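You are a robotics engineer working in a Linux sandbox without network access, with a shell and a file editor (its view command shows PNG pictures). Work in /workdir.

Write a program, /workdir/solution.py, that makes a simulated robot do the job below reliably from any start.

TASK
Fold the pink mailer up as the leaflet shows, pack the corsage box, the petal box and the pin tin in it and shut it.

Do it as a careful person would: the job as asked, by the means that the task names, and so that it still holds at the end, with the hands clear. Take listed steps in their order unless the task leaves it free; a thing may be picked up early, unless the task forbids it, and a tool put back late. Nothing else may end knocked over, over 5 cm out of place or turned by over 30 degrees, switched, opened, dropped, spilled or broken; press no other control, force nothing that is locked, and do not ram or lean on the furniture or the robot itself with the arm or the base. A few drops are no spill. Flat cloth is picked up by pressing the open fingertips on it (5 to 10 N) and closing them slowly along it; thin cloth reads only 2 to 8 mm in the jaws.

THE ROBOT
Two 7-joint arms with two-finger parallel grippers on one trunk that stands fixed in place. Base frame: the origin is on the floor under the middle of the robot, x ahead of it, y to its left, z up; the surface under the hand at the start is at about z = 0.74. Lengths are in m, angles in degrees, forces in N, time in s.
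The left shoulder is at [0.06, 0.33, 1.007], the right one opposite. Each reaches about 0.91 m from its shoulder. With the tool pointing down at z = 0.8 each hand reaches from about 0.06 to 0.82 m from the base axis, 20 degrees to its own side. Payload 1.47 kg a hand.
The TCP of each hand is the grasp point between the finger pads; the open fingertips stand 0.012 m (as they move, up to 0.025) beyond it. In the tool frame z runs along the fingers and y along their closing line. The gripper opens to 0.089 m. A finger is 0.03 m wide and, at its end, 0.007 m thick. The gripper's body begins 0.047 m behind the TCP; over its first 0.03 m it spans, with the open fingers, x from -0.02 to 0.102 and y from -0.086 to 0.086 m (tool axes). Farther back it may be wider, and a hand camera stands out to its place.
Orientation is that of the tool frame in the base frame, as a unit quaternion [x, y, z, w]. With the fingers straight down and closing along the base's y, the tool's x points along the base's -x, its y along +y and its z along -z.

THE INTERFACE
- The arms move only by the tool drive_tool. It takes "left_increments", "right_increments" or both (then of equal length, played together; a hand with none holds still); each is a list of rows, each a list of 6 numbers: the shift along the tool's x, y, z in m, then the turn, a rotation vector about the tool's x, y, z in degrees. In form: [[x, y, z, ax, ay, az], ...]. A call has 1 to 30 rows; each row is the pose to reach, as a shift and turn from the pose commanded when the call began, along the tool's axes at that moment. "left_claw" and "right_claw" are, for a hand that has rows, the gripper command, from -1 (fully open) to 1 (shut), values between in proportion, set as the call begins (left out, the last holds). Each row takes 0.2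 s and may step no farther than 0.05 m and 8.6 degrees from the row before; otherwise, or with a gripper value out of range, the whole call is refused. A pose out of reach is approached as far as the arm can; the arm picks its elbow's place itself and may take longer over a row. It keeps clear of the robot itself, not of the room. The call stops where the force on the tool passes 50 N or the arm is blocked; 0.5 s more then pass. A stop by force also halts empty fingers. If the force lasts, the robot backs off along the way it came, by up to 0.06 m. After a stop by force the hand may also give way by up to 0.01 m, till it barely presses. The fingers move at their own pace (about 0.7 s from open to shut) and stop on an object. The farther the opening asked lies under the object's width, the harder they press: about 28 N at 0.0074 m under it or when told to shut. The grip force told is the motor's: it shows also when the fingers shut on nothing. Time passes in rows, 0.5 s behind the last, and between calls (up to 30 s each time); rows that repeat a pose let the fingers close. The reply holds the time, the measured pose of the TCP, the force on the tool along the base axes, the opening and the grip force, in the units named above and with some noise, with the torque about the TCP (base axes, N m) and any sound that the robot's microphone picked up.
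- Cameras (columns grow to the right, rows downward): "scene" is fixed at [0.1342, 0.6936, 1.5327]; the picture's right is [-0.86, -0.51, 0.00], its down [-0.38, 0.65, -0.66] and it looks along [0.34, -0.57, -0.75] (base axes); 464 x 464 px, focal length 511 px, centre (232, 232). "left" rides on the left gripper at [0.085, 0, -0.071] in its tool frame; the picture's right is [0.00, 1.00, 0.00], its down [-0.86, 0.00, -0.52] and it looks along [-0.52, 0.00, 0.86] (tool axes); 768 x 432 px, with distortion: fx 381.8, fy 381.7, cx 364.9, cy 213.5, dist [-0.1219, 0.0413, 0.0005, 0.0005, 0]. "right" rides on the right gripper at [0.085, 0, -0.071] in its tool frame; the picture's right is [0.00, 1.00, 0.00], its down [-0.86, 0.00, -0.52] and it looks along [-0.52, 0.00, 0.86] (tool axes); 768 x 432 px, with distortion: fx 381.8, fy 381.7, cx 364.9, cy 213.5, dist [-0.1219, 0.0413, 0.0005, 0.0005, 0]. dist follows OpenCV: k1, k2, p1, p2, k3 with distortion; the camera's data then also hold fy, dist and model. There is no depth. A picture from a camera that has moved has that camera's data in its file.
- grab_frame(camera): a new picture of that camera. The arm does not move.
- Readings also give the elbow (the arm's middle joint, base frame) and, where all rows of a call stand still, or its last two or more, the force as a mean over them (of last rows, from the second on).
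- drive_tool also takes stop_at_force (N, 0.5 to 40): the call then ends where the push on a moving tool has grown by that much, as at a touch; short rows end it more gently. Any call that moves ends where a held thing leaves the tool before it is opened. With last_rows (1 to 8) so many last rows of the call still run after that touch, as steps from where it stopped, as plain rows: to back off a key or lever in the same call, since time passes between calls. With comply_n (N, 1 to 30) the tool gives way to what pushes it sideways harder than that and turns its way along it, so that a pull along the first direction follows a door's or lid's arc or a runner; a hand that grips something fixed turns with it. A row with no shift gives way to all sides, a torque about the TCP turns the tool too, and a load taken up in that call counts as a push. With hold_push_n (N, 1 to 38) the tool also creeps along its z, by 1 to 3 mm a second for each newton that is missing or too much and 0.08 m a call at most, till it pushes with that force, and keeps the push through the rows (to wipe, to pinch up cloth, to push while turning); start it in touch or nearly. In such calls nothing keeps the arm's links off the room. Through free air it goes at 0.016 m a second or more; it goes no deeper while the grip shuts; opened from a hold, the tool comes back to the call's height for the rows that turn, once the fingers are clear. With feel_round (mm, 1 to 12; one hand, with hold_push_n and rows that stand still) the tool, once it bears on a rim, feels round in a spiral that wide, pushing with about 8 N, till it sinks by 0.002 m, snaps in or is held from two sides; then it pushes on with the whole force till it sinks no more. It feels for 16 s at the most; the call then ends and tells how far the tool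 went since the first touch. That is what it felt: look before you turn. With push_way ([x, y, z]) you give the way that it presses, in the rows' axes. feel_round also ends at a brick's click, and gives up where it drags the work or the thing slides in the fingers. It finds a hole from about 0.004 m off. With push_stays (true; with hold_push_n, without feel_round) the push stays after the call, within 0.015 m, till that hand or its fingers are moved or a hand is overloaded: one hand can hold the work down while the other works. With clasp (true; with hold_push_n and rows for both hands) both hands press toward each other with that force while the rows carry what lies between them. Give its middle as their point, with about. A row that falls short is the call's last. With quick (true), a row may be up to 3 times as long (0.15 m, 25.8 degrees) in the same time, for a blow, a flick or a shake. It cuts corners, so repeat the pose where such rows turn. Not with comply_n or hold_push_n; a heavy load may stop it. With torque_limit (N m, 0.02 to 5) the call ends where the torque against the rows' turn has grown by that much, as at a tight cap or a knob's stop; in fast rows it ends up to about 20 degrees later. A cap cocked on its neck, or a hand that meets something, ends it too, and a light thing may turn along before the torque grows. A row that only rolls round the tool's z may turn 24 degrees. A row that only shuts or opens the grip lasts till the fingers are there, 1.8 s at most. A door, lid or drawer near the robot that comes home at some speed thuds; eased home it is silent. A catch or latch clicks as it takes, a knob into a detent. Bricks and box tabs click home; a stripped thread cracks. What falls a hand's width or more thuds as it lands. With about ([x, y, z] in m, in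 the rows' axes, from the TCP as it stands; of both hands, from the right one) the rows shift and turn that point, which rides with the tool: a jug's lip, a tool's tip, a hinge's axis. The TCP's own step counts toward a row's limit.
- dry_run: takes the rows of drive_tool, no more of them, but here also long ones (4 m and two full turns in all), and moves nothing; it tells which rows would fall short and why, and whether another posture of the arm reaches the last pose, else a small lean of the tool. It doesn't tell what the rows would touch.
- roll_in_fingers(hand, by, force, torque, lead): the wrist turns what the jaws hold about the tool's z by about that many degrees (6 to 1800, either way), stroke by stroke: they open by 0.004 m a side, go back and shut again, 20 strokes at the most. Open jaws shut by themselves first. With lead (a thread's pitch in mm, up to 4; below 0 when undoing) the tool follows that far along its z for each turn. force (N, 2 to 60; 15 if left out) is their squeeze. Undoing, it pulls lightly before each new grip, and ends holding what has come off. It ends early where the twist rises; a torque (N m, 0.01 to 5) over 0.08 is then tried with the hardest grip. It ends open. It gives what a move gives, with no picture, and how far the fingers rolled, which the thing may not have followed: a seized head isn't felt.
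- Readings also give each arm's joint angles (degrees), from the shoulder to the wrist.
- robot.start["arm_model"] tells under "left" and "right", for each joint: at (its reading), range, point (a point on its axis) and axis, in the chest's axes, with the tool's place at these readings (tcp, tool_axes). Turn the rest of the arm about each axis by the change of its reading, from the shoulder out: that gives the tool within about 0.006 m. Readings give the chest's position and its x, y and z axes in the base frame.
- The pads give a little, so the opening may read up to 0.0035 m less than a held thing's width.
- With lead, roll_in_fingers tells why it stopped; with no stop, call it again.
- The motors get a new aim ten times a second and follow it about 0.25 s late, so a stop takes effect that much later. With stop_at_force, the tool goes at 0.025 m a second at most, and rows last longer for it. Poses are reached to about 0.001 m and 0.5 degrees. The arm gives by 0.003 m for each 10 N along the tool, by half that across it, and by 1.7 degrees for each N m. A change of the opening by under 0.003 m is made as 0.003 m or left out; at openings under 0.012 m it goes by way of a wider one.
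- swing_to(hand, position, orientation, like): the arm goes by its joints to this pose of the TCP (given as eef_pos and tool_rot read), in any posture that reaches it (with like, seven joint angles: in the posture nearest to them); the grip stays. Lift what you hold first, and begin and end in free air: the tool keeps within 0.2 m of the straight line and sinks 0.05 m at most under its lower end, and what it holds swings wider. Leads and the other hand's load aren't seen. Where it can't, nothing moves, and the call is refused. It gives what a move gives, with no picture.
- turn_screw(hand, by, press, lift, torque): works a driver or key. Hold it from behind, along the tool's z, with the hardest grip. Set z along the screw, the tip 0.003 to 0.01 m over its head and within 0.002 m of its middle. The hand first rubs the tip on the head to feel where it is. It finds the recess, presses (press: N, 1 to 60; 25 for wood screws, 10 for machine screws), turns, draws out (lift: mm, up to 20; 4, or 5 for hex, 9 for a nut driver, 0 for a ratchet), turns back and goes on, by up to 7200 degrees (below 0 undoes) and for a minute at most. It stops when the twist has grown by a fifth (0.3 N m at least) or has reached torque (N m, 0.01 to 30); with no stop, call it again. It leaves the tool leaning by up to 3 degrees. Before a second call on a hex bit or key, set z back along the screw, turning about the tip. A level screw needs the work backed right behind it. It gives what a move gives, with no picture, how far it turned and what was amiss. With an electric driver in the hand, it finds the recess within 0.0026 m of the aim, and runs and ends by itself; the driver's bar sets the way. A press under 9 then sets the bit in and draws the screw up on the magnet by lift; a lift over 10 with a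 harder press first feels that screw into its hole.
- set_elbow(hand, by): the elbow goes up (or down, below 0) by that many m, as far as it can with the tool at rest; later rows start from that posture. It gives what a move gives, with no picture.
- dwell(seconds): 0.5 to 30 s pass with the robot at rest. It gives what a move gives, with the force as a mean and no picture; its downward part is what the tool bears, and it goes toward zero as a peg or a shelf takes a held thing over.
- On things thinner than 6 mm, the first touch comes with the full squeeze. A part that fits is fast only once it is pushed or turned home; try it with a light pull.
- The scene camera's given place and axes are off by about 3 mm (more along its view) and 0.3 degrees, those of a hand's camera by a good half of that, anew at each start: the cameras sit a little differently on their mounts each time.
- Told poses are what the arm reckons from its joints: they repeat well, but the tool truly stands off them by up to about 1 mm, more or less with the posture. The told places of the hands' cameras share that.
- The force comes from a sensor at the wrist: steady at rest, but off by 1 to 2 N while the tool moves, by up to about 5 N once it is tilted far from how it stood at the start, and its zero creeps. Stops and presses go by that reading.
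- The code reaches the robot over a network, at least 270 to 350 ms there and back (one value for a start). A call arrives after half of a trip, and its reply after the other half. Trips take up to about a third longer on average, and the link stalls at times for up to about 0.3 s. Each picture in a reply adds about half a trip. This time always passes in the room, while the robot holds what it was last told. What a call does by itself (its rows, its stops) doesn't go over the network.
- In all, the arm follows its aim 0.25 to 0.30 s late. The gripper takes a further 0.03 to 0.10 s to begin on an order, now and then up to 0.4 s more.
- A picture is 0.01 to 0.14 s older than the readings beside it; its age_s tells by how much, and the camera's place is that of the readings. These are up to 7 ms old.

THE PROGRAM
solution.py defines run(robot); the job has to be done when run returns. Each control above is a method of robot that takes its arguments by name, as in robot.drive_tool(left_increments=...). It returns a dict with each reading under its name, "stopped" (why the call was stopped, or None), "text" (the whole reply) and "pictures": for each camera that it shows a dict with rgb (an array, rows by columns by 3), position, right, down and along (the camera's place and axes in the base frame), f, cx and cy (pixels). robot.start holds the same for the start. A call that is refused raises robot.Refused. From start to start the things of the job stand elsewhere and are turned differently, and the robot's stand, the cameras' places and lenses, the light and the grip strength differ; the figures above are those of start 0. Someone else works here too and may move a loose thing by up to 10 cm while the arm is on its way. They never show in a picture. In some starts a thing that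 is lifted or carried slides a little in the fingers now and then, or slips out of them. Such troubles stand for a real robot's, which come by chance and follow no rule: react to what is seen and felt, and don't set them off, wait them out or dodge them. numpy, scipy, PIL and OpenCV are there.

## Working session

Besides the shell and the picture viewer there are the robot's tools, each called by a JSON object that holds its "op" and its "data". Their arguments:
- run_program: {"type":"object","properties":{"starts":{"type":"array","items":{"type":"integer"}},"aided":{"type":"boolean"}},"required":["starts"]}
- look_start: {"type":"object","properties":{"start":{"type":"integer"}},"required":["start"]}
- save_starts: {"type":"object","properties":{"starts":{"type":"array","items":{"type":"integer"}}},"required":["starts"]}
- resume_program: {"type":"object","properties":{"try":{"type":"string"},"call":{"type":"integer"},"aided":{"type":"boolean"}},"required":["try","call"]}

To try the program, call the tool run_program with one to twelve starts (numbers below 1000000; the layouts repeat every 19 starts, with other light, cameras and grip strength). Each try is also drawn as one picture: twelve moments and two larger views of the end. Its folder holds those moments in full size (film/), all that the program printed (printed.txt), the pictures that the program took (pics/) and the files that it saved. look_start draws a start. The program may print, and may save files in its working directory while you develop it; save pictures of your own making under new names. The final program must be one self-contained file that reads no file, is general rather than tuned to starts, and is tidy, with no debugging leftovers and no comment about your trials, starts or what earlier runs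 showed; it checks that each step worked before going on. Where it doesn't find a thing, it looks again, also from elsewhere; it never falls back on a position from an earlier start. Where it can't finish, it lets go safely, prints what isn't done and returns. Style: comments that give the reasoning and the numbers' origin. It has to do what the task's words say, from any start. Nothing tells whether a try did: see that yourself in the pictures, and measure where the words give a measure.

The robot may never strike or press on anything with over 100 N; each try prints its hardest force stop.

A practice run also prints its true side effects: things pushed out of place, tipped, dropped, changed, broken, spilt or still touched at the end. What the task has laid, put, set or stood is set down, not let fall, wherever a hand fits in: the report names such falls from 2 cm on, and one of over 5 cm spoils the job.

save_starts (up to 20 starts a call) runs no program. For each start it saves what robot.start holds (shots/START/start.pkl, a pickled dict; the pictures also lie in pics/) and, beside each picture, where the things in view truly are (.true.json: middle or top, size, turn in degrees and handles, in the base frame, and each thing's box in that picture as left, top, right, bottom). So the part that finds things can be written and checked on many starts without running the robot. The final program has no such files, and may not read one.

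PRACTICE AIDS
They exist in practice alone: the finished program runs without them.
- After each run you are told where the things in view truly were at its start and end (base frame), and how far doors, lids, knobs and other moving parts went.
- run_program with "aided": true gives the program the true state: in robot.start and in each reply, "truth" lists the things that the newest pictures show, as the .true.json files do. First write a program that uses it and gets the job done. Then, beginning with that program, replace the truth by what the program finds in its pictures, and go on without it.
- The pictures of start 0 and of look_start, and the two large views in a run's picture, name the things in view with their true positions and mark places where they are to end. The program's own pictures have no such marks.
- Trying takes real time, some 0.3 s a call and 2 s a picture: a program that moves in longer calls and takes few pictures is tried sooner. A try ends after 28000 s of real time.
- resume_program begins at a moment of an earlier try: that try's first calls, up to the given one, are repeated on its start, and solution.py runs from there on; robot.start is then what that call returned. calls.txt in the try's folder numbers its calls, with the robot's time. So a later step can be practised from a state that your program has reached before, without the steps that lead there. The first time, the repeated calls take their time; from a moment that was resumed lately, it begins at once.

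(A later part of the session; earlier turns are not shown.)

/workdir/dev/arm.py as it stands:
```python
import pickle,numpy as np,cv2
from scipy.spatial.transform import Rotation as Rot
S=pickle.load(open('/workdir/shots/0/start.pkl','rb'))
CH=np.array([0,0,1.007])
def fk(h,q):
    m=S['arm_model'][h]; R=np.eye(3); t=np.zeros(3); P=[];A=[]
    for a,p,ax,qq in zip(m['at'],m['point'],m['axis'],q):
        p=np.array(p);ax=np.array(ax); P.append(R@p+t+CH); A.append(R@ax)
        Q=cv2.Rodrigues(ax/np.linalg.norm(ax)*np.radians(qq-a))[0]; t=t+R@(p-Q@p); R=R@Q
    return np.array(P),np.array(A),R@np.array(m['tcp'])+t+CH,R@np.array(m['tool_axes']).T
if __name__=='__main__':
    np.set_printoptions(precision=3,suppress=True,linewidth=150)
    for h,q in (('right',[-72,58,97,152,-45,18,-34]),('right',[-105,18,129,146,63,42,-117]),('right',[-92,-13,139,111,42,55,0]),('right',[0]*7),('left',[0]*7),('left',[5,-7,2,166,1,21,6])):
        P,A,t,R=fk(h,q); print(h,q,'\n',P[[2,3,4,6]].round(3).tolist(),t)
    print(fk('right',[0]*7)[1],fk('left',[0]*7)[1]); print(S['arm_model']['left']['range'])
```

```bash
cd /workdir && cat fin/e_rig.py
```

```text
# ---------------------------------------------------------------- the arms

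class Hitch(Exception):
    """A step did not go as planned; the hands are to be cleared and the step tried again."""


class Slip(Hitch):
    """The robot reports that what a hand held has left it."""


class GiveUp(Exception):
    """The job can't be finished."""


def shoulder(s):
    return V(0.06, 0.33 * s, 1.007)


def heading_from(s, p):
    """Heading of a point from this side's shoulder; the wrist turns about 175 degrees either way of it."""
    x, y, _ = p - shoulder(s)
    return math.degrees(math.atan2(y, x))


def beyond_reach(s, p):
    """How far a point lies outside of what an upright tool reaches with the elbow still bent."""
    return np.linalg.norm((p - shoulder(s))[:2]) - 0.66


class Linkage:
    """The robot's own model of an arm, used to foresee and to choose where the elbow goes."""

    def __init__(self, model, side):
        self.model, self.side = {k: np.array(v, float) for k, v in model.items()}, side

    def stand(self, angles):
        """Each joint's point and axis, the TCP and the tool's axes."""
        m, R, t, points, axes = self.model, np.eye(3), V(0, 0, shoulder(1)[2]), [], []
        for point, axis, change in zip(m['point'], m['axis'], angles - m['at']):
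            points.append(R @ point + t)
            axes.append(R @ axis)
            Q = spin(axis, change)
            R, t = R @ Q, t + R @ (point - Q @ point)
        return np.array(points), np.array(axes), R @ m['tcp'] + t, R @ m['tool_axes'].T

    def inward(self, angles):
        """How far the elbow is turned from its highest place toward the other arm."""
        points = self.stand(angles)[0]
        axis, elbow = points[4] - points[0], points[3] - points[0]
        across = np.cross(axis, (0, 0, 1))
        up = np.cross(across, axis) / np.linalg.norm(axis)
        return self.side * math.degrees(math.atan2(elbow @ across, elbow @ up))

    def step(self, angles, pose, inward=None):
        """One step toward a pose with the least turning of the joints, which is how the arm follows its rows."""
        points, axes, tcp, R = self.stand(angles)
        J = np.c_[np.cross(axes, tcp - points), axes].T
        error = np.r_[pose.tcp - tcp, cv2.Rodrigues(pose.R @ R.T)[0].ravel()]
        if inward is not None:
            now = self.inward(angles)
            J = np.vstack([J, [self.inward(angles + e) - now for e in np.eye(7)]])
            error = np.r_[error, math.radians(inward - now)]
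        change = np.degrees(J.T @ np.linalg.solve(J @ J.T + 1e-4 * np.eye(len(J)), error))
        return angles + change * min(1, 20 / (abs(change).max() + 1e-9))

    def elbows(self, angles, rows):
        """Where the elbow will be after each row."""
        for row in rows:
            for _ in range(3):
                angles = self.step(angles, row)
            yield self.stand(angles)[0][3]

    def posture(self, pose, inward, near):
        """Joint angles for a pose. Of the shoulder's two ways to stand alike, that which is
        nearer to the angles given is taken, unless it is near the joints' ends at 175 degrees."""
        s, heading = self.side, heading_from(self.side, pose.tcp)
        angles = V(-s * heading, 20, 0, 110, 0, 80, s * (pose.az - heading))
        for part in np.r_[np.linspace(0, 1, 10), np.ones(10)]:
            angles = self.step(angles, Pose(pose.p, pose.az, part * pose.lean, pose.at), part * inward)
        ways = [np.r_[wrap(angles[:3] * (1, k, 1) + V(90, 0, 90) * (1 - k)), angles[3:]] for k in (1, -1)]
        return min(ways, key=lambda q: abs(q - near).max() + 1000 * max(0, abs(q[:3]).max() - 135))


ELBOW_Y = -0.41    # the room's wall stands as near as y = -0.52, and the elbow is 0.08 m thick on that side
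INWARD = {1: 0, -1: 40}


class Arms:
    """Moves the tools along poses in the base frame. Everything is keyed by side."""

    def __init__(self, robot):
        self.robot, self.last, self.aim, self.clicks = robot, robot.start, {}, 0
        self.linkage = {s: Linkage(robot.start['arm_model'][HAND[s]], s) for s in HAND}
        for s in HAND:
            self.sync(s)

    def read(self, s, what):
        return np.array(self.last[HAND[s] + '_' + what], float)

    def opening(self, s):
        return float(self.read(s, 'opening'))

    def push(self, s):
        """Upward force on the tool."""
        return self.read(s, 'force')[2]

    def pose(self, s):
        p = self.read(s, 'eef_pos')
        near = self.aim[s].az if s in self.aim else heading_from(s, p) + s * self.read(s, 'joint angles')[6]
        return Pose.of(p, Rot.from_quat(self.read(s, 'tool_rot')).as_matrix(), near)

    def sync(self, s):
        """Rows count from the commanded pose, which a stop resets to the measured one."""
        self.aim[s] = self.pose(s).about(self.aim[s].at if s in self.aim else (0, 0, 0))

    def call(self, control, **arguments):
        try:
            self.last = getattr(self.robot, control)(**arguments)
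        except self.robot.Refused as refusal:
            raise Hitch('%s was refused: %s' % (control, refusal))
        self.clicks += sum(line.count('click') for line in self.last['text'].split('\n') if line.startswith('heard'))

    def line(self, start, poses, step=0.04, turn=8.0):
        """Rows from start through the poses, none longer than step (m) and turn (degrees)."""
        rows = []
        for a, b in zip([start, *poses], poses):
            n = max(1, math.ceil(np.linalg.norm(b.tcp - a.tcp) / step), math.ceil(abs(b.az - a.az) / turn))
            while True:
                part = [a.toward(b, k / n) for k in range(n + 1)]
                if all(np.linalg.norm(u.tcp - v.tcp) <= step + 1e-6 and turn_between(u.R, v.R) <= turn + 1e-3
                       for u, v in zip(part, part[1:])):
                    break
                n += 1
            rows += part[1:]
        return rows

    def rows_clear_of_wall(self, rows):
        """How many of these rows the right arm can play before its elbow nears the room's wall.
        If that is none, the elbow is first turned up, which brings it back over the shoulder."""
        def count():
            limit = min(ELBOW_Y, self.read(-1, 'elbow')[1] - 0.005)
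            elbows = self.linkage[-1].elbows(self.read(-1, 'joint angles'), rows)
            return next((i for i, elbow in enumerate(elbows) if elbow[1] < limit), len(rows))

        if count() < min(3, len(rows)):
            self.call('set_elbow', hand='right', by=0.3)
            if self.last['stopped'] or 'out of reach' in self.last['text']:
                self.sync(-1)
        return max(count(), 2)

    def play(self, paths, openings=None, touch=None):
        """Plays each hand's rows together. Returns whether the touch asked for was felt."""
        n = max(map(len, paths.values()))
        paths, misses = {s: list(rows) + [rows[-1]] * (n - len(rows)) for s, rows in paths.items()}, 0
        while any(paths.values()):
            n = self.rows_clear_of_wall(paths[-1][:30]) if -1 in paths else 30
            arguments = {'stop_at_force': touch} if touch else {}
            for s, rows in paths.items():
                c = self.aim[s]
                arguments[HAND[s] + '_increments'] = [
                    np.r_[(b.tcp - c.tcp) @ c.R, Rot.from_matrix(c.R.T @ b.R).as_rotvec(degrees=True)].tolist()
                    for b in rows[:n]]
                if openings and s in openings:
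                    arguments[HAND[s] + '_claw'] = float(np.clip(1 - 2 * openings[s] / 0.0889, -1, 1))
            self.call('drive_tool', **arguments)
            stop = self.last['stopped'] or ''
            short = re.search(r'out of reach.*?row (\d+).*', self.last['text'])
            row = re.search(r'row (\d+)', stop) or short
            n = int(row.group(1)) if row else n
            asked = {s: rows[:n][-1] for s, rows in paths.items()}
            self.aim.update(asked)
            paths = {s: rows[n:] for s, rows in paths.items()}
            if not stop and not short:
                continue
            for s in paths:
                self.sync(s)
            if 'as much as was asked' in stop:
                return True
            if stop:
                raise (Slip if 'left the tool' in stop else Hitch)(stop)
            # A row missed by a hair does no harm: go on from where the arm got to.
            misses += 1
            if misses > 3 or any(np.linalg.norm(self.aim[s].tcp - asked[s].tcp) > 0.012 for s in paths):
                raise Hitch(short.group(0))
            paths = {s: [self.aim[s].toward(row, 0.5) for row in rows[:1]] + rows for s, rows in paths.items()}
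        return False

    def go(self, s, *poses, step=0.04, turn=8.0, opening=None, touch=None):
        return self.play({s: self.line(self.aim[s], poses, step, turn)},
                         None if opening is None else {s: opening}, touch)

    def both(self, left, right, step=0.04, openings=None):
        self.play({1: self.line(self.aim[1], left, step), -1: self.line(self.aim[-1], right, step)}, openings)

    def grip(self, s, opening, pose=None):
        """Sets the opening and waits for it. Narrowing on a fold lets the card slide
        between the pads, which the robot takes for a loss; nothing is lost then."""
        for _ in range(3):
            try:
                self.play({s: self.line(self.aim[s], [pose]) + [pose] * 2 if pose else [self.aim[s]]}, {s: opening})
                break
            except Slip:
                continue
        return self.opening(s)

    def pinch(self, s, what):
        """Shuts on one layer of card, which reads 3 mm less the give of the pads."""
        if not 0.0012 < self.grip(s, 0) < 0.0055:
            raise Hitch('the fingers did not find the %s' % what)

    def release(self, s, opening, *away, step=0.04):
        """Opens, gives the fingers 0.8 s, then leaves."""
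        self.play({s: [self.aim[s]] * 4 + self.line(self.aim[s], away, step)}, {s: opening})

    def swing(self, s, pose):
        """Goes to a pose in free air by the joints, which also sets the posture."""
        like = self.linkage[s].posture(pose, INWARD[s], self.read(s, 'joint angles'))
        self.call('swing_to', hand=HAND[s], position=pose.tcp.tolist(),
                  orientation=Rot.from_matrix(pose.R).as_quat().tolist(), like=np.clip(like, -175, 175).tolist())
        self.aim[s] = pose
        self.sync(s)
        if self.last['stopped']:
            raise Hitch(self.last['stopped'])

    def unwind(self, s):
        """From move to move the elbow wanders and the joints wind up, so the posture is set anew in free air.
        If the tool would stray on the way, that is done 0.33 m above the table: a swing sinks 0.05 m at most."""
        linkage, angles, P = self.linkage[s], self.read(s, 'joint angles'), self.aim[s]
        goal = linkage.posture(P, INWARD[s], angles)
        if abs(linkage.inward(angles) - INWARD[s]) < 12 and abs(goal - angles).max() < 60:
            return
        if np.linalg.norm(linkage.stand((angles + goal) / 2)[2] - P.tcp) < 0.04:
            self.swing(s, P)
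        else:
            self.go(s, P.up(max(0, TABLE + 0.33 - P.tcp[2])))
            self.swing(s, self.aim[s])
            self.go(s, P)
```

```bash
cd /workdir && cat dev/mock.py && wc -l fin/*.py
```

```text
"""Kinematic stand-in with least-norm joints: mock.py START EDGE [-v]"""
import glob,pickle,numpy as np,sys,json,traceback
sys.path.insert(0,'/workdir/dev')
from arm import fk
exec(''.join(open(f).read() for f in sorted(glob.glob('/workdir/fin/*.py'))))
K=int(sys.argv[1]); EDGE=json.load(open('/workdir/dev/edges.json'))[K] or 0.21; VERB='-v' in sys.argv
def jac(h,q):
    P,A,t,R=fk(h,q); return np.r_[np.cross(A,t-P).T,A.T],t,R,P,A
def solve(h,q,tt,RR,n=3):
    for _ in range(n):
        J,t,R,P,A=jac(h,q); e=np.r_[tt-t,Rot.from_matrix(RR@R.T).as_rotvec()]; W=np.ones(7)
        for _ in range(2):
            d=W*np.degrees(J.T@np.linalg.solve((J*W)@J.T+2e-5*np.eye(6),e))
            W=np.where((d*q>0)&(np.arange(7)%2==0),np.clip((172-abs(q))/25,0.002,1)**2,1)
        q=q+d*min(1,15/(abs(d).max()+1e-9))
    return q,np.linalg.norm(e[:3])
def swivel(P):
    u=P[4]-P[0]; u/=np.linalg.norm(u); e=P[3]-P[0]; e-=u*(e@u); z=V(0,0,1)-u*u[2]
    return math.degrees(math.atan2(np.cross(z,e)@u,z@e))
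def chain(h,q):
    P,A,t,R=fk(h,q); pts=[P[0],P[3],P[4],P[6],t-0.06*R[:,2]]
    return np.concatenate([np.linspace(a,b,8) for a,b in zip(pts,pts[1:])])
class R:
    class Refused(Exception): pass
    def __init__(s,k):
        s.start=pickle.load(open(f'/workdir/shots/{k}/start.pkl','rb')); s.l=dict(s.start); s.n=s.rows=s.pics=s.extra=0
        s.q={h:V(*s.l[h+'_joint angles']) for h in ('left','right')}; s.reset()
    def reset(s): s.st={}
    def note(s,k,v,f=min): s.st[k]=f(s.st.get(k,v),v); s.call[k]=f(s.call.get(k,v),v)
    def watch(s,h,err=0):
        q=s.q[h]; P,A,t,Rm=fk(h,q); c=h[0]
        s.note(c+'.sw',abs(swivel(P)),max); s.note(c+'.j4',q[3],max); s.note(c+'.j4min',q[3]); s.note(c+'.odd',abs(q[[0,2,4]]).max(),max);s.note(c+'.j7',abs(q[6]),max); s.note(c+'.j6',q[5])
        s.note(c+'.ey',1000*abs(P[2:5,1]).max(),max); s.note(c+'.ez',1000*P[3:5,2].min()); s.note(c+'.err',1000*err,max)
        s.l[h+'_joint angles']=q.tolist(); s.l[h+'_elbow']=P[3].tolist()
    def out(s,name):
        s.n+=1
        if VERB:
            fr=[x for x in traceback.extract_stack() if x.name not in ('f','call','play','go','both','<module>','<lambda>','grip','release','out','drive_tool','swing_to','set_elbow','rows_clear_of_wall')][-1]
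            print('   ',s.n,name,fr.name,fr.lineno,*[np.round(s.q[h]).astype(int).tolist() for h in s.q],show(s.call))
        return dict(s.l,stopped=None,text='heard: click, click' if name=='d' and s.touch==18 else '')
    def drive_tool(s,stop_at_force=None,**kw):
        s.call={}; s.touch=stop_at_force; hs=[h for h in s.q if h+'_increments' in kw]; n=len(kw[hs[0]+'_increments']); assert 1<=n<=30
        st={h:(V(*s.l[h+'_eef_pos']),Rot.from_quat(s.l[h+'_tool_rot'])) for h in hs}; prev={h:np.zeros(6) for h in hs}
        for i in range(n):
            for h in hs:
                r=V(*kw[h+'_increments'][i]); p,Q=st[h]
                assert np.linalg.norm(r[:3]-prev[h][:3])<=0.05 and np.degrees((Rot.from_rotvec(prev[h][3:],degrees=True).inv()*Rot.from_rotvec(r[3:],degrees=True)).magnitude())<=8.6,(h,r,prev)
                prev[h]=r; s.l[h+'_eef_pos']=p+Q.apply(r[:3]); T=Q*Rot.from_rotvec(r[3:],degrees=True); s.l[h+'_tool_rot']=T.as_quat()
                q0=s.q[h]; s.q[h],e=solve(h,q0,s.l[h+'_eef_pos'],T.as_matrix(),4); s.watch(h,e); s.note(h[0]+'.dq',abs(s.q[h]-q0).max(),max)
            a,b=(chain(h,s.q[h]) for h in s.q); s.note('gap',1000*np.linalg.norm(a[:,None]-b,axis=2).min())
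        for h in hs:
            if h+'_claw' in kw:
                w=(1-kw[h+'_claw'])/2*0.0889; names=[f.name for f in traceback.extract_stack()]
                s.l[h+'_opening']=max(w,0.002) if 'pack' not in names and 'fold_wing' not in names or 'pinch' in names else w+0.008 if 'pack' in names else max(w,0.006)
        s.rows+=n; return s.out('d')
    def swing_to(s,hand,position,orientation,like):
        s.call={}; s.extra+=1; s.l[hand+'_eef_pos']=position; s.l[hand+'_tool_rot']=orientation
        s.q[hand],e=solve(hand,V(*like),V(*position),Rot.from_quat(orientation).as_matrix(),60); s.watch(hand,e); return s.out('SWING')
    def set_elbow(s,hand,by):
        s.call={}; s.extra+=1; q=s.q[hand]; z0=fk(hand,q)[0][3,2]
        for _ in range(200):
            J,t,Rm,P,A=jac(hand,q); n=np.linalg.svd(J)[2][-1]; g=np.r_[np.cross(A[:3],P[3]-P[:3])[:,2],np.zeros(4)]@n
            q2=solve(hand,q+1.5*n*np.sign(g*by),V(*s.l[hand+'_eef_pos']),Rot.from_quat(s.l[hand+'_tool_rot']).as_matrix())[0]; z=fk(hand,q2)[0][3,2]
            if (z-P[3,2])*by<=0 or abs(z-z0)>abs(by) or abs(q2[[0,2,4,6]]).max()>172: break
            q=q2
        s.q[hand]=q; s.watch(hand); return s.out('ELBOW')
    def dwell(s,**kw): s.call={}; return s.out('w')
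    def grab_frame(s,camera): s.pics+=1; return dict(s.l)
LIM={'sw':45,'j4':160,'j4min':-45,'odd':168,'j7':165,'j6':-1,'ey':430,'ez':-900,'err':1,'dq':20,'gap':-130}
def show(st): return ' '.join('%s=%.0f'%(k,v) for k,v in st.items() if (v>LIM[k.split('.')[-1]] if LIM[k.split('.')[-1]]>0 else v<-LIM[k.split('.')[-1]]) and not k=='l.ey')
TR={t['name']:t for f in glob.glob(f'/workdir/shots/{K}/pics/*.true.json') for t in (lambda d:d if isinstance(d,list) else d.get('things',d))(json.load(open(f)))}
def st(n): t=TR[n]; c=t.get('centre',t.get('middle')); return dict(x=c[0],y=c[1],psi=wrap(t['yaw']+90),match=1,whole=True,near=True)
Job.view=lambda s,c,r=None: (r or s.robot.grab_frame(camera=c))
def fit(self,views,expect=None,sweeps=None): self.state.update(expect or {}); return True
Job.fit=fit
def table_edge(v,y): return Frame(EDGE,y,0)
def fit_edges(v,s,sp,m=()): return (s,{},1,100)
def search_mailer(v,s): return s or {k:st('pink mailer')[k] for k in ('x','y','psi')}
def note_things(job,v):
    if CUR[0]: p=job.box.pt(0,ITEMS[CUR[0]].y,0); job.things[CUR[0]]=dict(x=p[0],y=p[1],psi=job.box.psi); DONE[CUR[0]]=job.things[CUR[0]]; job.things.update(DONE)
    else: job.things.update({n:st(n) for n in ITEMS})
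CUR=[0]; DONE={}
def find_item(v,i): return st(CUR[0])
def pack(job,n,_p=pack): CUR[0]=n; _p(job,n)
def tr(fn):
    def f(job,*a):
        n,rows=r.n,r.rows; r.reset(); fn(job,*a); print('%-14s %3d %3d'%(fn.__name__[:11]+str(a[0])[:2] if a else fn.__name__,r.n-n,r.rows-rows),show(r.st))
    return f
for n in 'survey calibrate lift_front crease_front fold_back fold_ears raise_side square_back roll_side pack fold_lid_parts shut_lid'.split(): globals()[n]=tr(globals()[n])
if '-auto' in sys.argv:
    _play=Arms.play
    def play(self,paths,*a,**k):
        for s in paths:
            if abs(swivel(fk(HAND[s],r.q[HAND[s]])[0]))>12: self.call('set_elbow',hand=HAND[s],by=0.3)
        return _play(self,paths,*a,**k)
    Arms.play=play
for a in sys.argv:
    if a.startswith('in='): INWARD[1],INWARD[-1]=eval(a[3:])
r=R(K); run(r); print(r.n,'calls',r.rows,'rows',r.pics,'pics',r.extra,'extra')
  106 fin/a_geom.py
   93 fin/b_model.py
  220 fin/c_see.py
  145 fin/d_find.py
  239 fin/e_rig.py
  157 fin/f_job.py
  180 fin/g_flat.py
  209 fin/h_walls.py
  135 fin/i_pack.py
  176 fin/j_lid.py
   74 fin/k_run.py
 1734 total
```

```bash
cd /workdir && cat fin/f_job.py fin/g_flat.py
```

```text
# ---------------------------------------------------------------- looking, holding, trying again

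def watch_pose(M, s, lean=55):
    """Out of the way at the box's side, with the box in the hand's camera, and not too near the shoulder."""
    P = M.pose((-0.02, 0.24 * s, 0.21), -90 * s, (0, lean * s))
    return P.moved((max(0, 0.41 - P.p[0]), 0, 0))


def hold_pose(M, s):
    """Pinching the front wall from above, leaning out so that the other hand has room."""
    return M.pose((-0.0615, 0.056 * s, 0.052), -90 * s, (0, 35 * s))


class Job(Arms):
    """The arms together with what is known of the scene."""

    def __init__(self, robot):
        super().__init__(robot)
        self.mounts = {camera: np.zeros(6) for camera in robot.start['pictures']}
        self.woods, self.calibrated = {}, False
        self.state = {}       # the mailer: x, y, psi and the angles of the hinges worked so far
        self.things = {}      # where each thing to pack was last seen
        self.edge = None      # the table's front edge, at the y where the flat blank is worked
        self.station = None   # where the mailer is to stand for the work in hand
        self.tabs = {1: 0, -1: 0}   # clicks heard from each side wall's two tabs
        self.locked = set()   # the hinges that those tabs hold at 90 degrees
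        self.holder = None    # the hand that has the front wall

    @property
    def box(self):
        return Frame(self.state['x'], self.state['y'], self.state['psi'])

    def angle(self, name):
        return self.state.get(name, 0)

    @property
    def lid_angle(self):
        """Against the table: 90 upright, 180 shut."""
        return self.angle('back') + self.angle('lid')

    def view(self, camera, reply=None):
        picture = (reply or self.robot.grab_frame(camera=camera))['pictures'][camera]
        blocks = [part for s in HAND for part in gripper_parts(self.pose(s), self.opening(s))]
        view = View(picture, self.mounts[camera], self.woods.get(camera), blocks)
        self.woods[camera] = view.wood_colour
        return view

    def fit(self, views, expect=None, sweeps=()):
        """Updates the mailer's state if the pictures pin it down to 2 mm; tells whether they did."""
        guess = {**self.state, **(expect or {})}
        unsure = [*(expect or ()), *(k for changes in sweeps for k in changes[0])]
        spread = {**{k: 4 for k in guess if k not in self.locked}, **dict.fromkeys(unsure, 12), 'x': 0.02, 'y': 0.02, 'psi': 6}
        state, errors, share, count = find_mailer(views, guess, spread, sweeps)
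        if share < 0.55 or count < 50 or max(errors['x'], errors['y']) > 0.002:
            return False
        self.state = state
        return True

    def look(self, expect=None, sweeps=()):
        """Measures the mailer with both hands' cameras. `expect` gives what the last moves should
        have changed, `sweeps` what else may have come of them."""
        for s in HAND:
            if s != self.holder:
                self.unwind(s)
                self.sync(s)
        if not self.fit([self.view(HAND[s]) for s in HAND], expect, sweeps):
            self.state.update(expect or {})
            raise Hitch('the mailer is not seen as expected')
        return self.box

    def relocate(self):
        """Finds the mailer wherever it is and however its folds stand, from more than one place."""
        sweeps = sweep(-60, 110, *(k for k in PANELS if k in self.state and k not in self.locked))
        for shift in ((0, 0, 0.03), (0.05, 0.03, 0.07), (-0.03, -0.03, 0.05)):
            views = [self.view(camera) for camera in self.mounts]
            self.state = search_mailer(views, self.state)
            M = Frame(self.state['x'], self.state['y'], 0)
            for s in HAND:
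                self.unwind(s)
            self.both(*([watch_pose(M, s).moved(shift)] for s in HAND))
            if self.fit([self.view(HAND[s]) for s in HAND], sweeps=sweeps):
                return
        raise GiveUp('the mailer can no longer be made out')

    def park(self, s):
        self.go(s, watch_pose(self.box, s))

    def hold(self, s, press=0.003, grasp=hold_pose):
        """Takes the front wall with this hand, pressing the box lightly onto the table, and parks the other.
        The pinch squares the box to the hand, so the frame returned is exact along x."""
        if self.holder != s:
            self.let_go()
            for _ in range(3):
                M = self.box
                self.play({s: self.line(self.aim[s], [hold_pose(M, s).up(0.13)]),
                           -s: self.line(self.aim[-s], [watch_pose(M, -s)])}, {s: 0.04})
                if self.look().gap(M) < 0.025:
                    break
            P = grasp(self.box, s)
            self.go(s, P.up(0.05))
            self.go(s, P, step=0.012)
            self.pinch(s, 'front wall')
            self.holder = s
        self.go(s, grasp(self.box, s).up(-press))
        return self.box

    def let_go(self):
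        if self.holder:
            s, self.holder = self.holder, None
            P = self.aim[s].up(0.003)
            self.go(s, P)
            self.release(s, 0.03, P.up(0.11))

    def choose_station(self, x, room):
        """Both arms work best with the mailer at y = 0.2. It goes farther left where it needs more
        `room` from the things still lying out, and is then turned so that it faces the robot as before."""
        y = max([0.2] + [f['y'] + room for name, f in self.things.items() if not is_inside(self, name)])
        self.station = Frame(x, y, 100 * (y - 0.2))

    def drag(self, s):
        """Slides the box by its front wall to its station."""
        if self.station.gap(self.box) > 0.012:
            self.hold(s, press=0)
            self.go(s, hold_pose(self.station, s), step=0.012, turn=3)
            self.state.update(x=self.station.o[0], y=self.station.o[1], psi=self.station.psi)
            self.let_go()

    def clear(self):
        """Lets go of everything and raises both hands out of the work."""
        self.holder = None
        for s in HAND:
            self.sync(s)
            self.grip(s, min(0.085, self.opening(s) + 0.012))
        for s in sorted(HAND, key=lambda s: -self.aim[s].tcp[2]):
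            out = self.aim[s].back(0.05)
            for poses in ([out, out.up(max(0.02, TABLE + 0.24 - out.tcp[2]))], [self.aim[s].up(0.1)]):
                try:
                    self.go(s, *poses, step=0.015)
                    break
                except Hitch:
                    continue

    def achieve(self, what, done, action, *arguments, tries=4):
        """Repeats an action until `done` says so. After a hitch the hands are cleared and the mailer is found anew."""
        for _ in range(tries):
            if done():
                return
            try:
                action(self, *arguments)
            except Hitch as hitch:
                print('%s: %s; looking again' % (what, hitch))
                self.clear()
                self.relocate()
        if not done():
            raise GiveUp(what + ' did not work')


# ---------------------------------------------------------------- the flat blank

BLANK_ROOM = 0.315    # the blank reaches 0.24 m to each side, and the board 0.07 m beyond the things on it


def note_things(job, views):
    for name, item in ITEMS.items():
        found = [f for f in (find_item(v, item) for v in views) if f and f['whole'] and f['match'] > 0.8]
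        if found:
            job.things[name] = max(found, key=lambda f: f['match'] + 0.1 * f['near'])


def over_blank(job, shift=(0, 0, 0)):
    """Both cameras above the blank, as far as the arms reach, looking back over its front half at the table's edge."""
    def above(s):
        p = V(min(job.box.o[0] + 0.07, 0.6), job.box.o[1] + 0.12 * s, TABLE + 0.22) + shift
        return [Pose(p - V(*cs(heading_from(s, p)), 0) * max(0, beyond_reach(s, p) + 0.03), 0)]

    job.both(above(1), above(-1), openings={1: 0, -1: 0})


def survey(job):
    """Finds the things, the blank and the table's edge, and picks the line on which to work."""
    views = [job.view(camera, job.robot.start) for camera in job.mounts]
    job.swing(-1, Pose((0.42, -0.24, TABLE + 0.27), 0))
    job.swing(1, Pose((0.45, 0.32, TABLE + 0.27), 0))
    note_things(job, views)
    for x, y in ((0.6, -0.2), (0.45, -0.3), (0.6, -0.05)):
        if len(job.things) == len(ITEMS):
            break
        job.go(-1, Pose((x, y, TABLE + 0.3), 0))
        note_things(job, [job.view('right'), job.view('scene')])
    if len(job.things) < len(ITEMS):
        raise GiveUp('not found: ' + ', '.join(set(ITEMS) - set(job.things)))

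    y = max(0.2, max(f['y'] for f in job.things.values()) + BLANK_ROOM)
    for shift in ((0, 0, 0), (-0.04, 0.03, 0.06), (0.03, -0.03, 0.1)):
        job.state = search_mailer([job.view(camera) for camera in job.mounts], {})
        over_blank(job, shift)
        views = [job.view(HAND[s]) for s in HAND]
        job.edge = table_edge(views, y)
        if job.fit(views) and job.edge:
            return
    raise GiveUp("the blank or the table's edge was not found")


def slide_blank(job, goal):
    """Slides and turns the blank with a shut hand pressed on each side flap. Card grips the table about
    as well as the fingertips do, so it follows only 0.75 of their shift and half of their turn."""
    for _ in range(7):
        over_blank(job)
        M = job.look()
        if np.linalg.norm(M.o - goal.o) < 0.008 and abs(M.psi - goal.psi) < 3:
            return M
        shift, turn = goal.o - M.o, goal.psi - M.psi
        spots = {s: M.vec(*0.137 * cs(90 * s + np.clip(turn, -28, 28)), 0) for s in HAND}
        if abs(turn) > 15:                              # turned first, where the left arm has room
            shift[0] = max(shift[0], 0.39 - M.o[0])
        if beyond_reach(-1, M.o + spots[-1]) > 0:       # the left hand draws it nearer by the front wall
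            turn, spots = 0, {1: M.vec(-0.093, 0, 0)}
            job.go(-1, job.aim[-1].moved((-0.05, -0.2, 0)))
        part = 1 / max(1, abs(turn) / 27, np.linalg.norm(shift) / 0.13)     # at most what keeps the fingers on the flaps
        shift, turn = shift * part, turn * part

        def finger(s, k, z):
            """At part k of the stroke; it starts back by half of what it will slip."""
            return Pose(M.pt(0, 0, z) + (k - 0.125) / 0.75 * shift + spin((0, 0, 1), (k - 0.25) / 0.5 * turn) @ spots[s], 0, at=TIP)

        job.play({s: job.line(job.aim[s], [finger(s, 0, 0.08), finger(s, 0, 0.008)]) for s in spots})
        # Aimed 4.5 mm below the card's face, the arm presses with about 9 N.
        n = math.ceil(max(np.linalg.norm(finger(s, 1, 0).p - finger(s, 0, 0).p) for s in spots) / 0.006)
        job.play({s: [finger(s, 0, z) for z in (0.004, 0.002, 0, -0.0015, -0.0015)]
                  + [finger(s, i / n, -0.0015) for i in range(1, n + 1)]
                  + [finger(s, 1, z) for z in (-0.0015, 0.01, 0.04, 0.07)] for s in spots})
        job.state.update(x=M.o[0] + shift[0], y=M.o[1] + shift[1], psi=M.psi + turn)
    raise Hitch('the blank does not follow the fingers')


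def at_edge(job, gap):
    """The blank's frame when its front edge lies this far behind the table's."""
    return Frame(*job.edge.pt(0.125 + gap, 0, 0)[:2], job.edge.psi)


def calibrate(job):
    """The cameras sit up to 3 mm off their told places. Seen from opposite sides and
    two heights, the blank shows by how much."""
    M = slide_blank(job, at_edge(job, 0.008))
    views = [job.view(HAND[s]) for s in HAND]
    for x, y, z, az, lean in ((0.06, 0.21, 0.14, -90, 10), (0.07, 0.14, 0.17, -165, 0)):
        job.both(*([M.pose((x, y * s, z), az * s, (0, lean * s))] for s in HAND))
        views += [job.view(HAND[s]) for s in HAND]
    mounts = [job.mounts[HAND[s]] for s in HAND]
    before = [m.copy() for m in mounts]
    state, _, share, _ = fit_edges(views, job.state, {'x': 0.01, 'y': 0.01, 'psi': 3}, mounts)
    edge = table_edge(views[:4], job.edge.o[1])
    if share < 0.8 or not edge:
        for m, old in zip(mounts, before):
            m[:] = old
        raise Hitch('the pictures of the blank disagree')
    job.state, job.edge, job.calibrated = state, edge, True


def on_front_wall(angle, height, y):
    """A point on the front wall's outer face, this far from its hinge, at this fold angle."""
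    c, s = cs(angle)
    return V(-0.0615 - height * c - CARD / 2 * s, y, CARD / 2 + height * s - CARD / 2 * c)


def lift_front(job):
    """No finger gets under flat card on a table. So the left hand slides the front wall 13 mm over the
    table's edge, onto a waiting finger of the right, which scoops it up, pinches it and bends it upright."""
    M = job.box
    if M.gap(at_edge(job, 0.008)) > 0.014:
        M = slide_blank(job, at_edge(job, 0.008))
    F = Frame(*job.edge.pt(0.125 - 0.013, job.edge.local(M.o)[1], 0)[:2], job.edge.psi)
    w = 0.03
    lean = np.interp(F.o[1], (0.22, 0.32), (15, 29))     # keeps the right wrist off the left shoulder

    def pinching(angle):
        return F.pose((-0.0615, -0.06, 0.0535), 90, (0, -lean)).turned(F.vec(0, 1, 0), angle - 90, F.pt(-0.0615, 0, CARD / 2))

    def scooping(angle, tilt, depth):
        return pinching(tilt).put(F.pt(*on_front_wall(angle, 0.063, -0.06)), (0, -w / 2, tip_z(w) - depth))

    def pressing(z):
        return Pose(M.pt(0, -0.03, z), -45, (15, 10), TIP)

    wait = scooping(0, 52, 0.008)
    job.both([pressing(0.16).moved((0, 0.12, 0)), pressing(0.06), pressing(0.008)],
             [wait.moved((0.06, -0.12, 0.12)), wait.up(0.06), wait.up(0.02)], openings={1: 0, -1: w})
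    job.go(-1, wait, step=0.004, touch=4)
    job.go(1, pressing(-0.001), pressing(-0.001).moved(F.vec(-F.local(M.o)[0] / 0.6 - 0.008, 0, 0)), step=0.003)
    job.go(-1, *(scooping(*k) for k in ((8, 46, 0.009), (16, 40, 0.012), (28, 40, 0.022), (40, 40, 0.035))),
           step=0.004, turn=3)
    job.play({-1: job.line(job.aim[-1], [pinching(40)], 0.004) + [pinching(40)] * 3}, {-1: 0})
    job.pinch(-1, 'front wall')
    job.state.update(x=F.o[0], front=45)
    job.go(1, job.aim[1].up(0.02), watch_pose(F, 1))
    job.go(-1, *(pinching(a).up(0.008 * min(1, (a - 40) / 50)) for a in [*range(45, 106, 5), 90]))

    # From x = 0.39 on, a hand fits between the front wall and the robot's trunk.
    x = max(0.39, at_edge(job, 0.003).o[0])
    job.go(-1, job.aim[-1].up(0.008), job.aim[-1].moved((x - F.o[0] - 0.01, 0, 0.008)), step=0.015)
    job.release(-1, 0.04, job.aim[-1].up(0.06))
    job.state.update(x=x + 0.01)
    job.park(-1)
    job.look({'front': 50}, sweep(0, 90, 'front'))


def crease_front(job, deepest):
    """A fold keeps 0.69 of what it is bent beyond 30 degrees, so the wall must go to 160 to stay upright.
    The left hand pins the floor while a shut right finger bends the wall down to the height given."""
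    if job.box.o[0] < 0.37:
        slide_blank(job, Frame(0.4, job.edge.o[1], 0))
    M = job.box

    def pinning(z):
        return M.pose((0.04, 0, z), -90, (20, 20), TIP)

    def bending(angle):
        p = on_front_wall(angle, 0.05, -0.02) + V(0, 0, 0.004 * np.clip((angle - 100) / 40, 0, 1))
        return M.pose(p, 90, (-np.clip(170 - angle, 20, 35), -10), (0, 0.006, tip_z(0)))

    first = bending(max(20, job.angle('front') - 20))
    upright = M.pose((-0.05, -0.12, 0.17), 90, (0, -10))    # by this way round the wrist never stands straight
    job.both([pinning(0.1), pinning(0.012)],
             [upright, first.moved(M.vec(-0.02, -0.02, 0.1)), first.moved(M.vec(-0.02, 0, 0.06)), first.moved(M.vec(-0.02, 0, 0.01)), first],
             openings={1: 0, -1: 0})
    job.go(1, pinning(-0.001), step=0.003)
    job.go(-1, *(bending(a) for a in np.arange(max(20, job.angle('front') - 20), 161, 5)))
    for angle in range(166, 192, 3):       # the arm gives, so the measured height decides
        job.go(-1, bending(angle))
        if job.pose(-1).about(job.aim[-1].at).p[2] < TABLE + deepest or job.push(-1) > 32:
            break
    job.go(-1, *(bending(a) for a in range(angle - 10, 69, -10)), bending(70).up(0.06))
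    job.both([pinning(0.012), pinning(0.1), watch_pose(M, 1)], [upright, watch_pose(M, -1)])
    # The ears meet the side flaps on the way down and stay bent back.
    job.look({'front': 87, 'L front ear': -36, 'R front ear': -36}, sweep(40, 110, 'front'))
```

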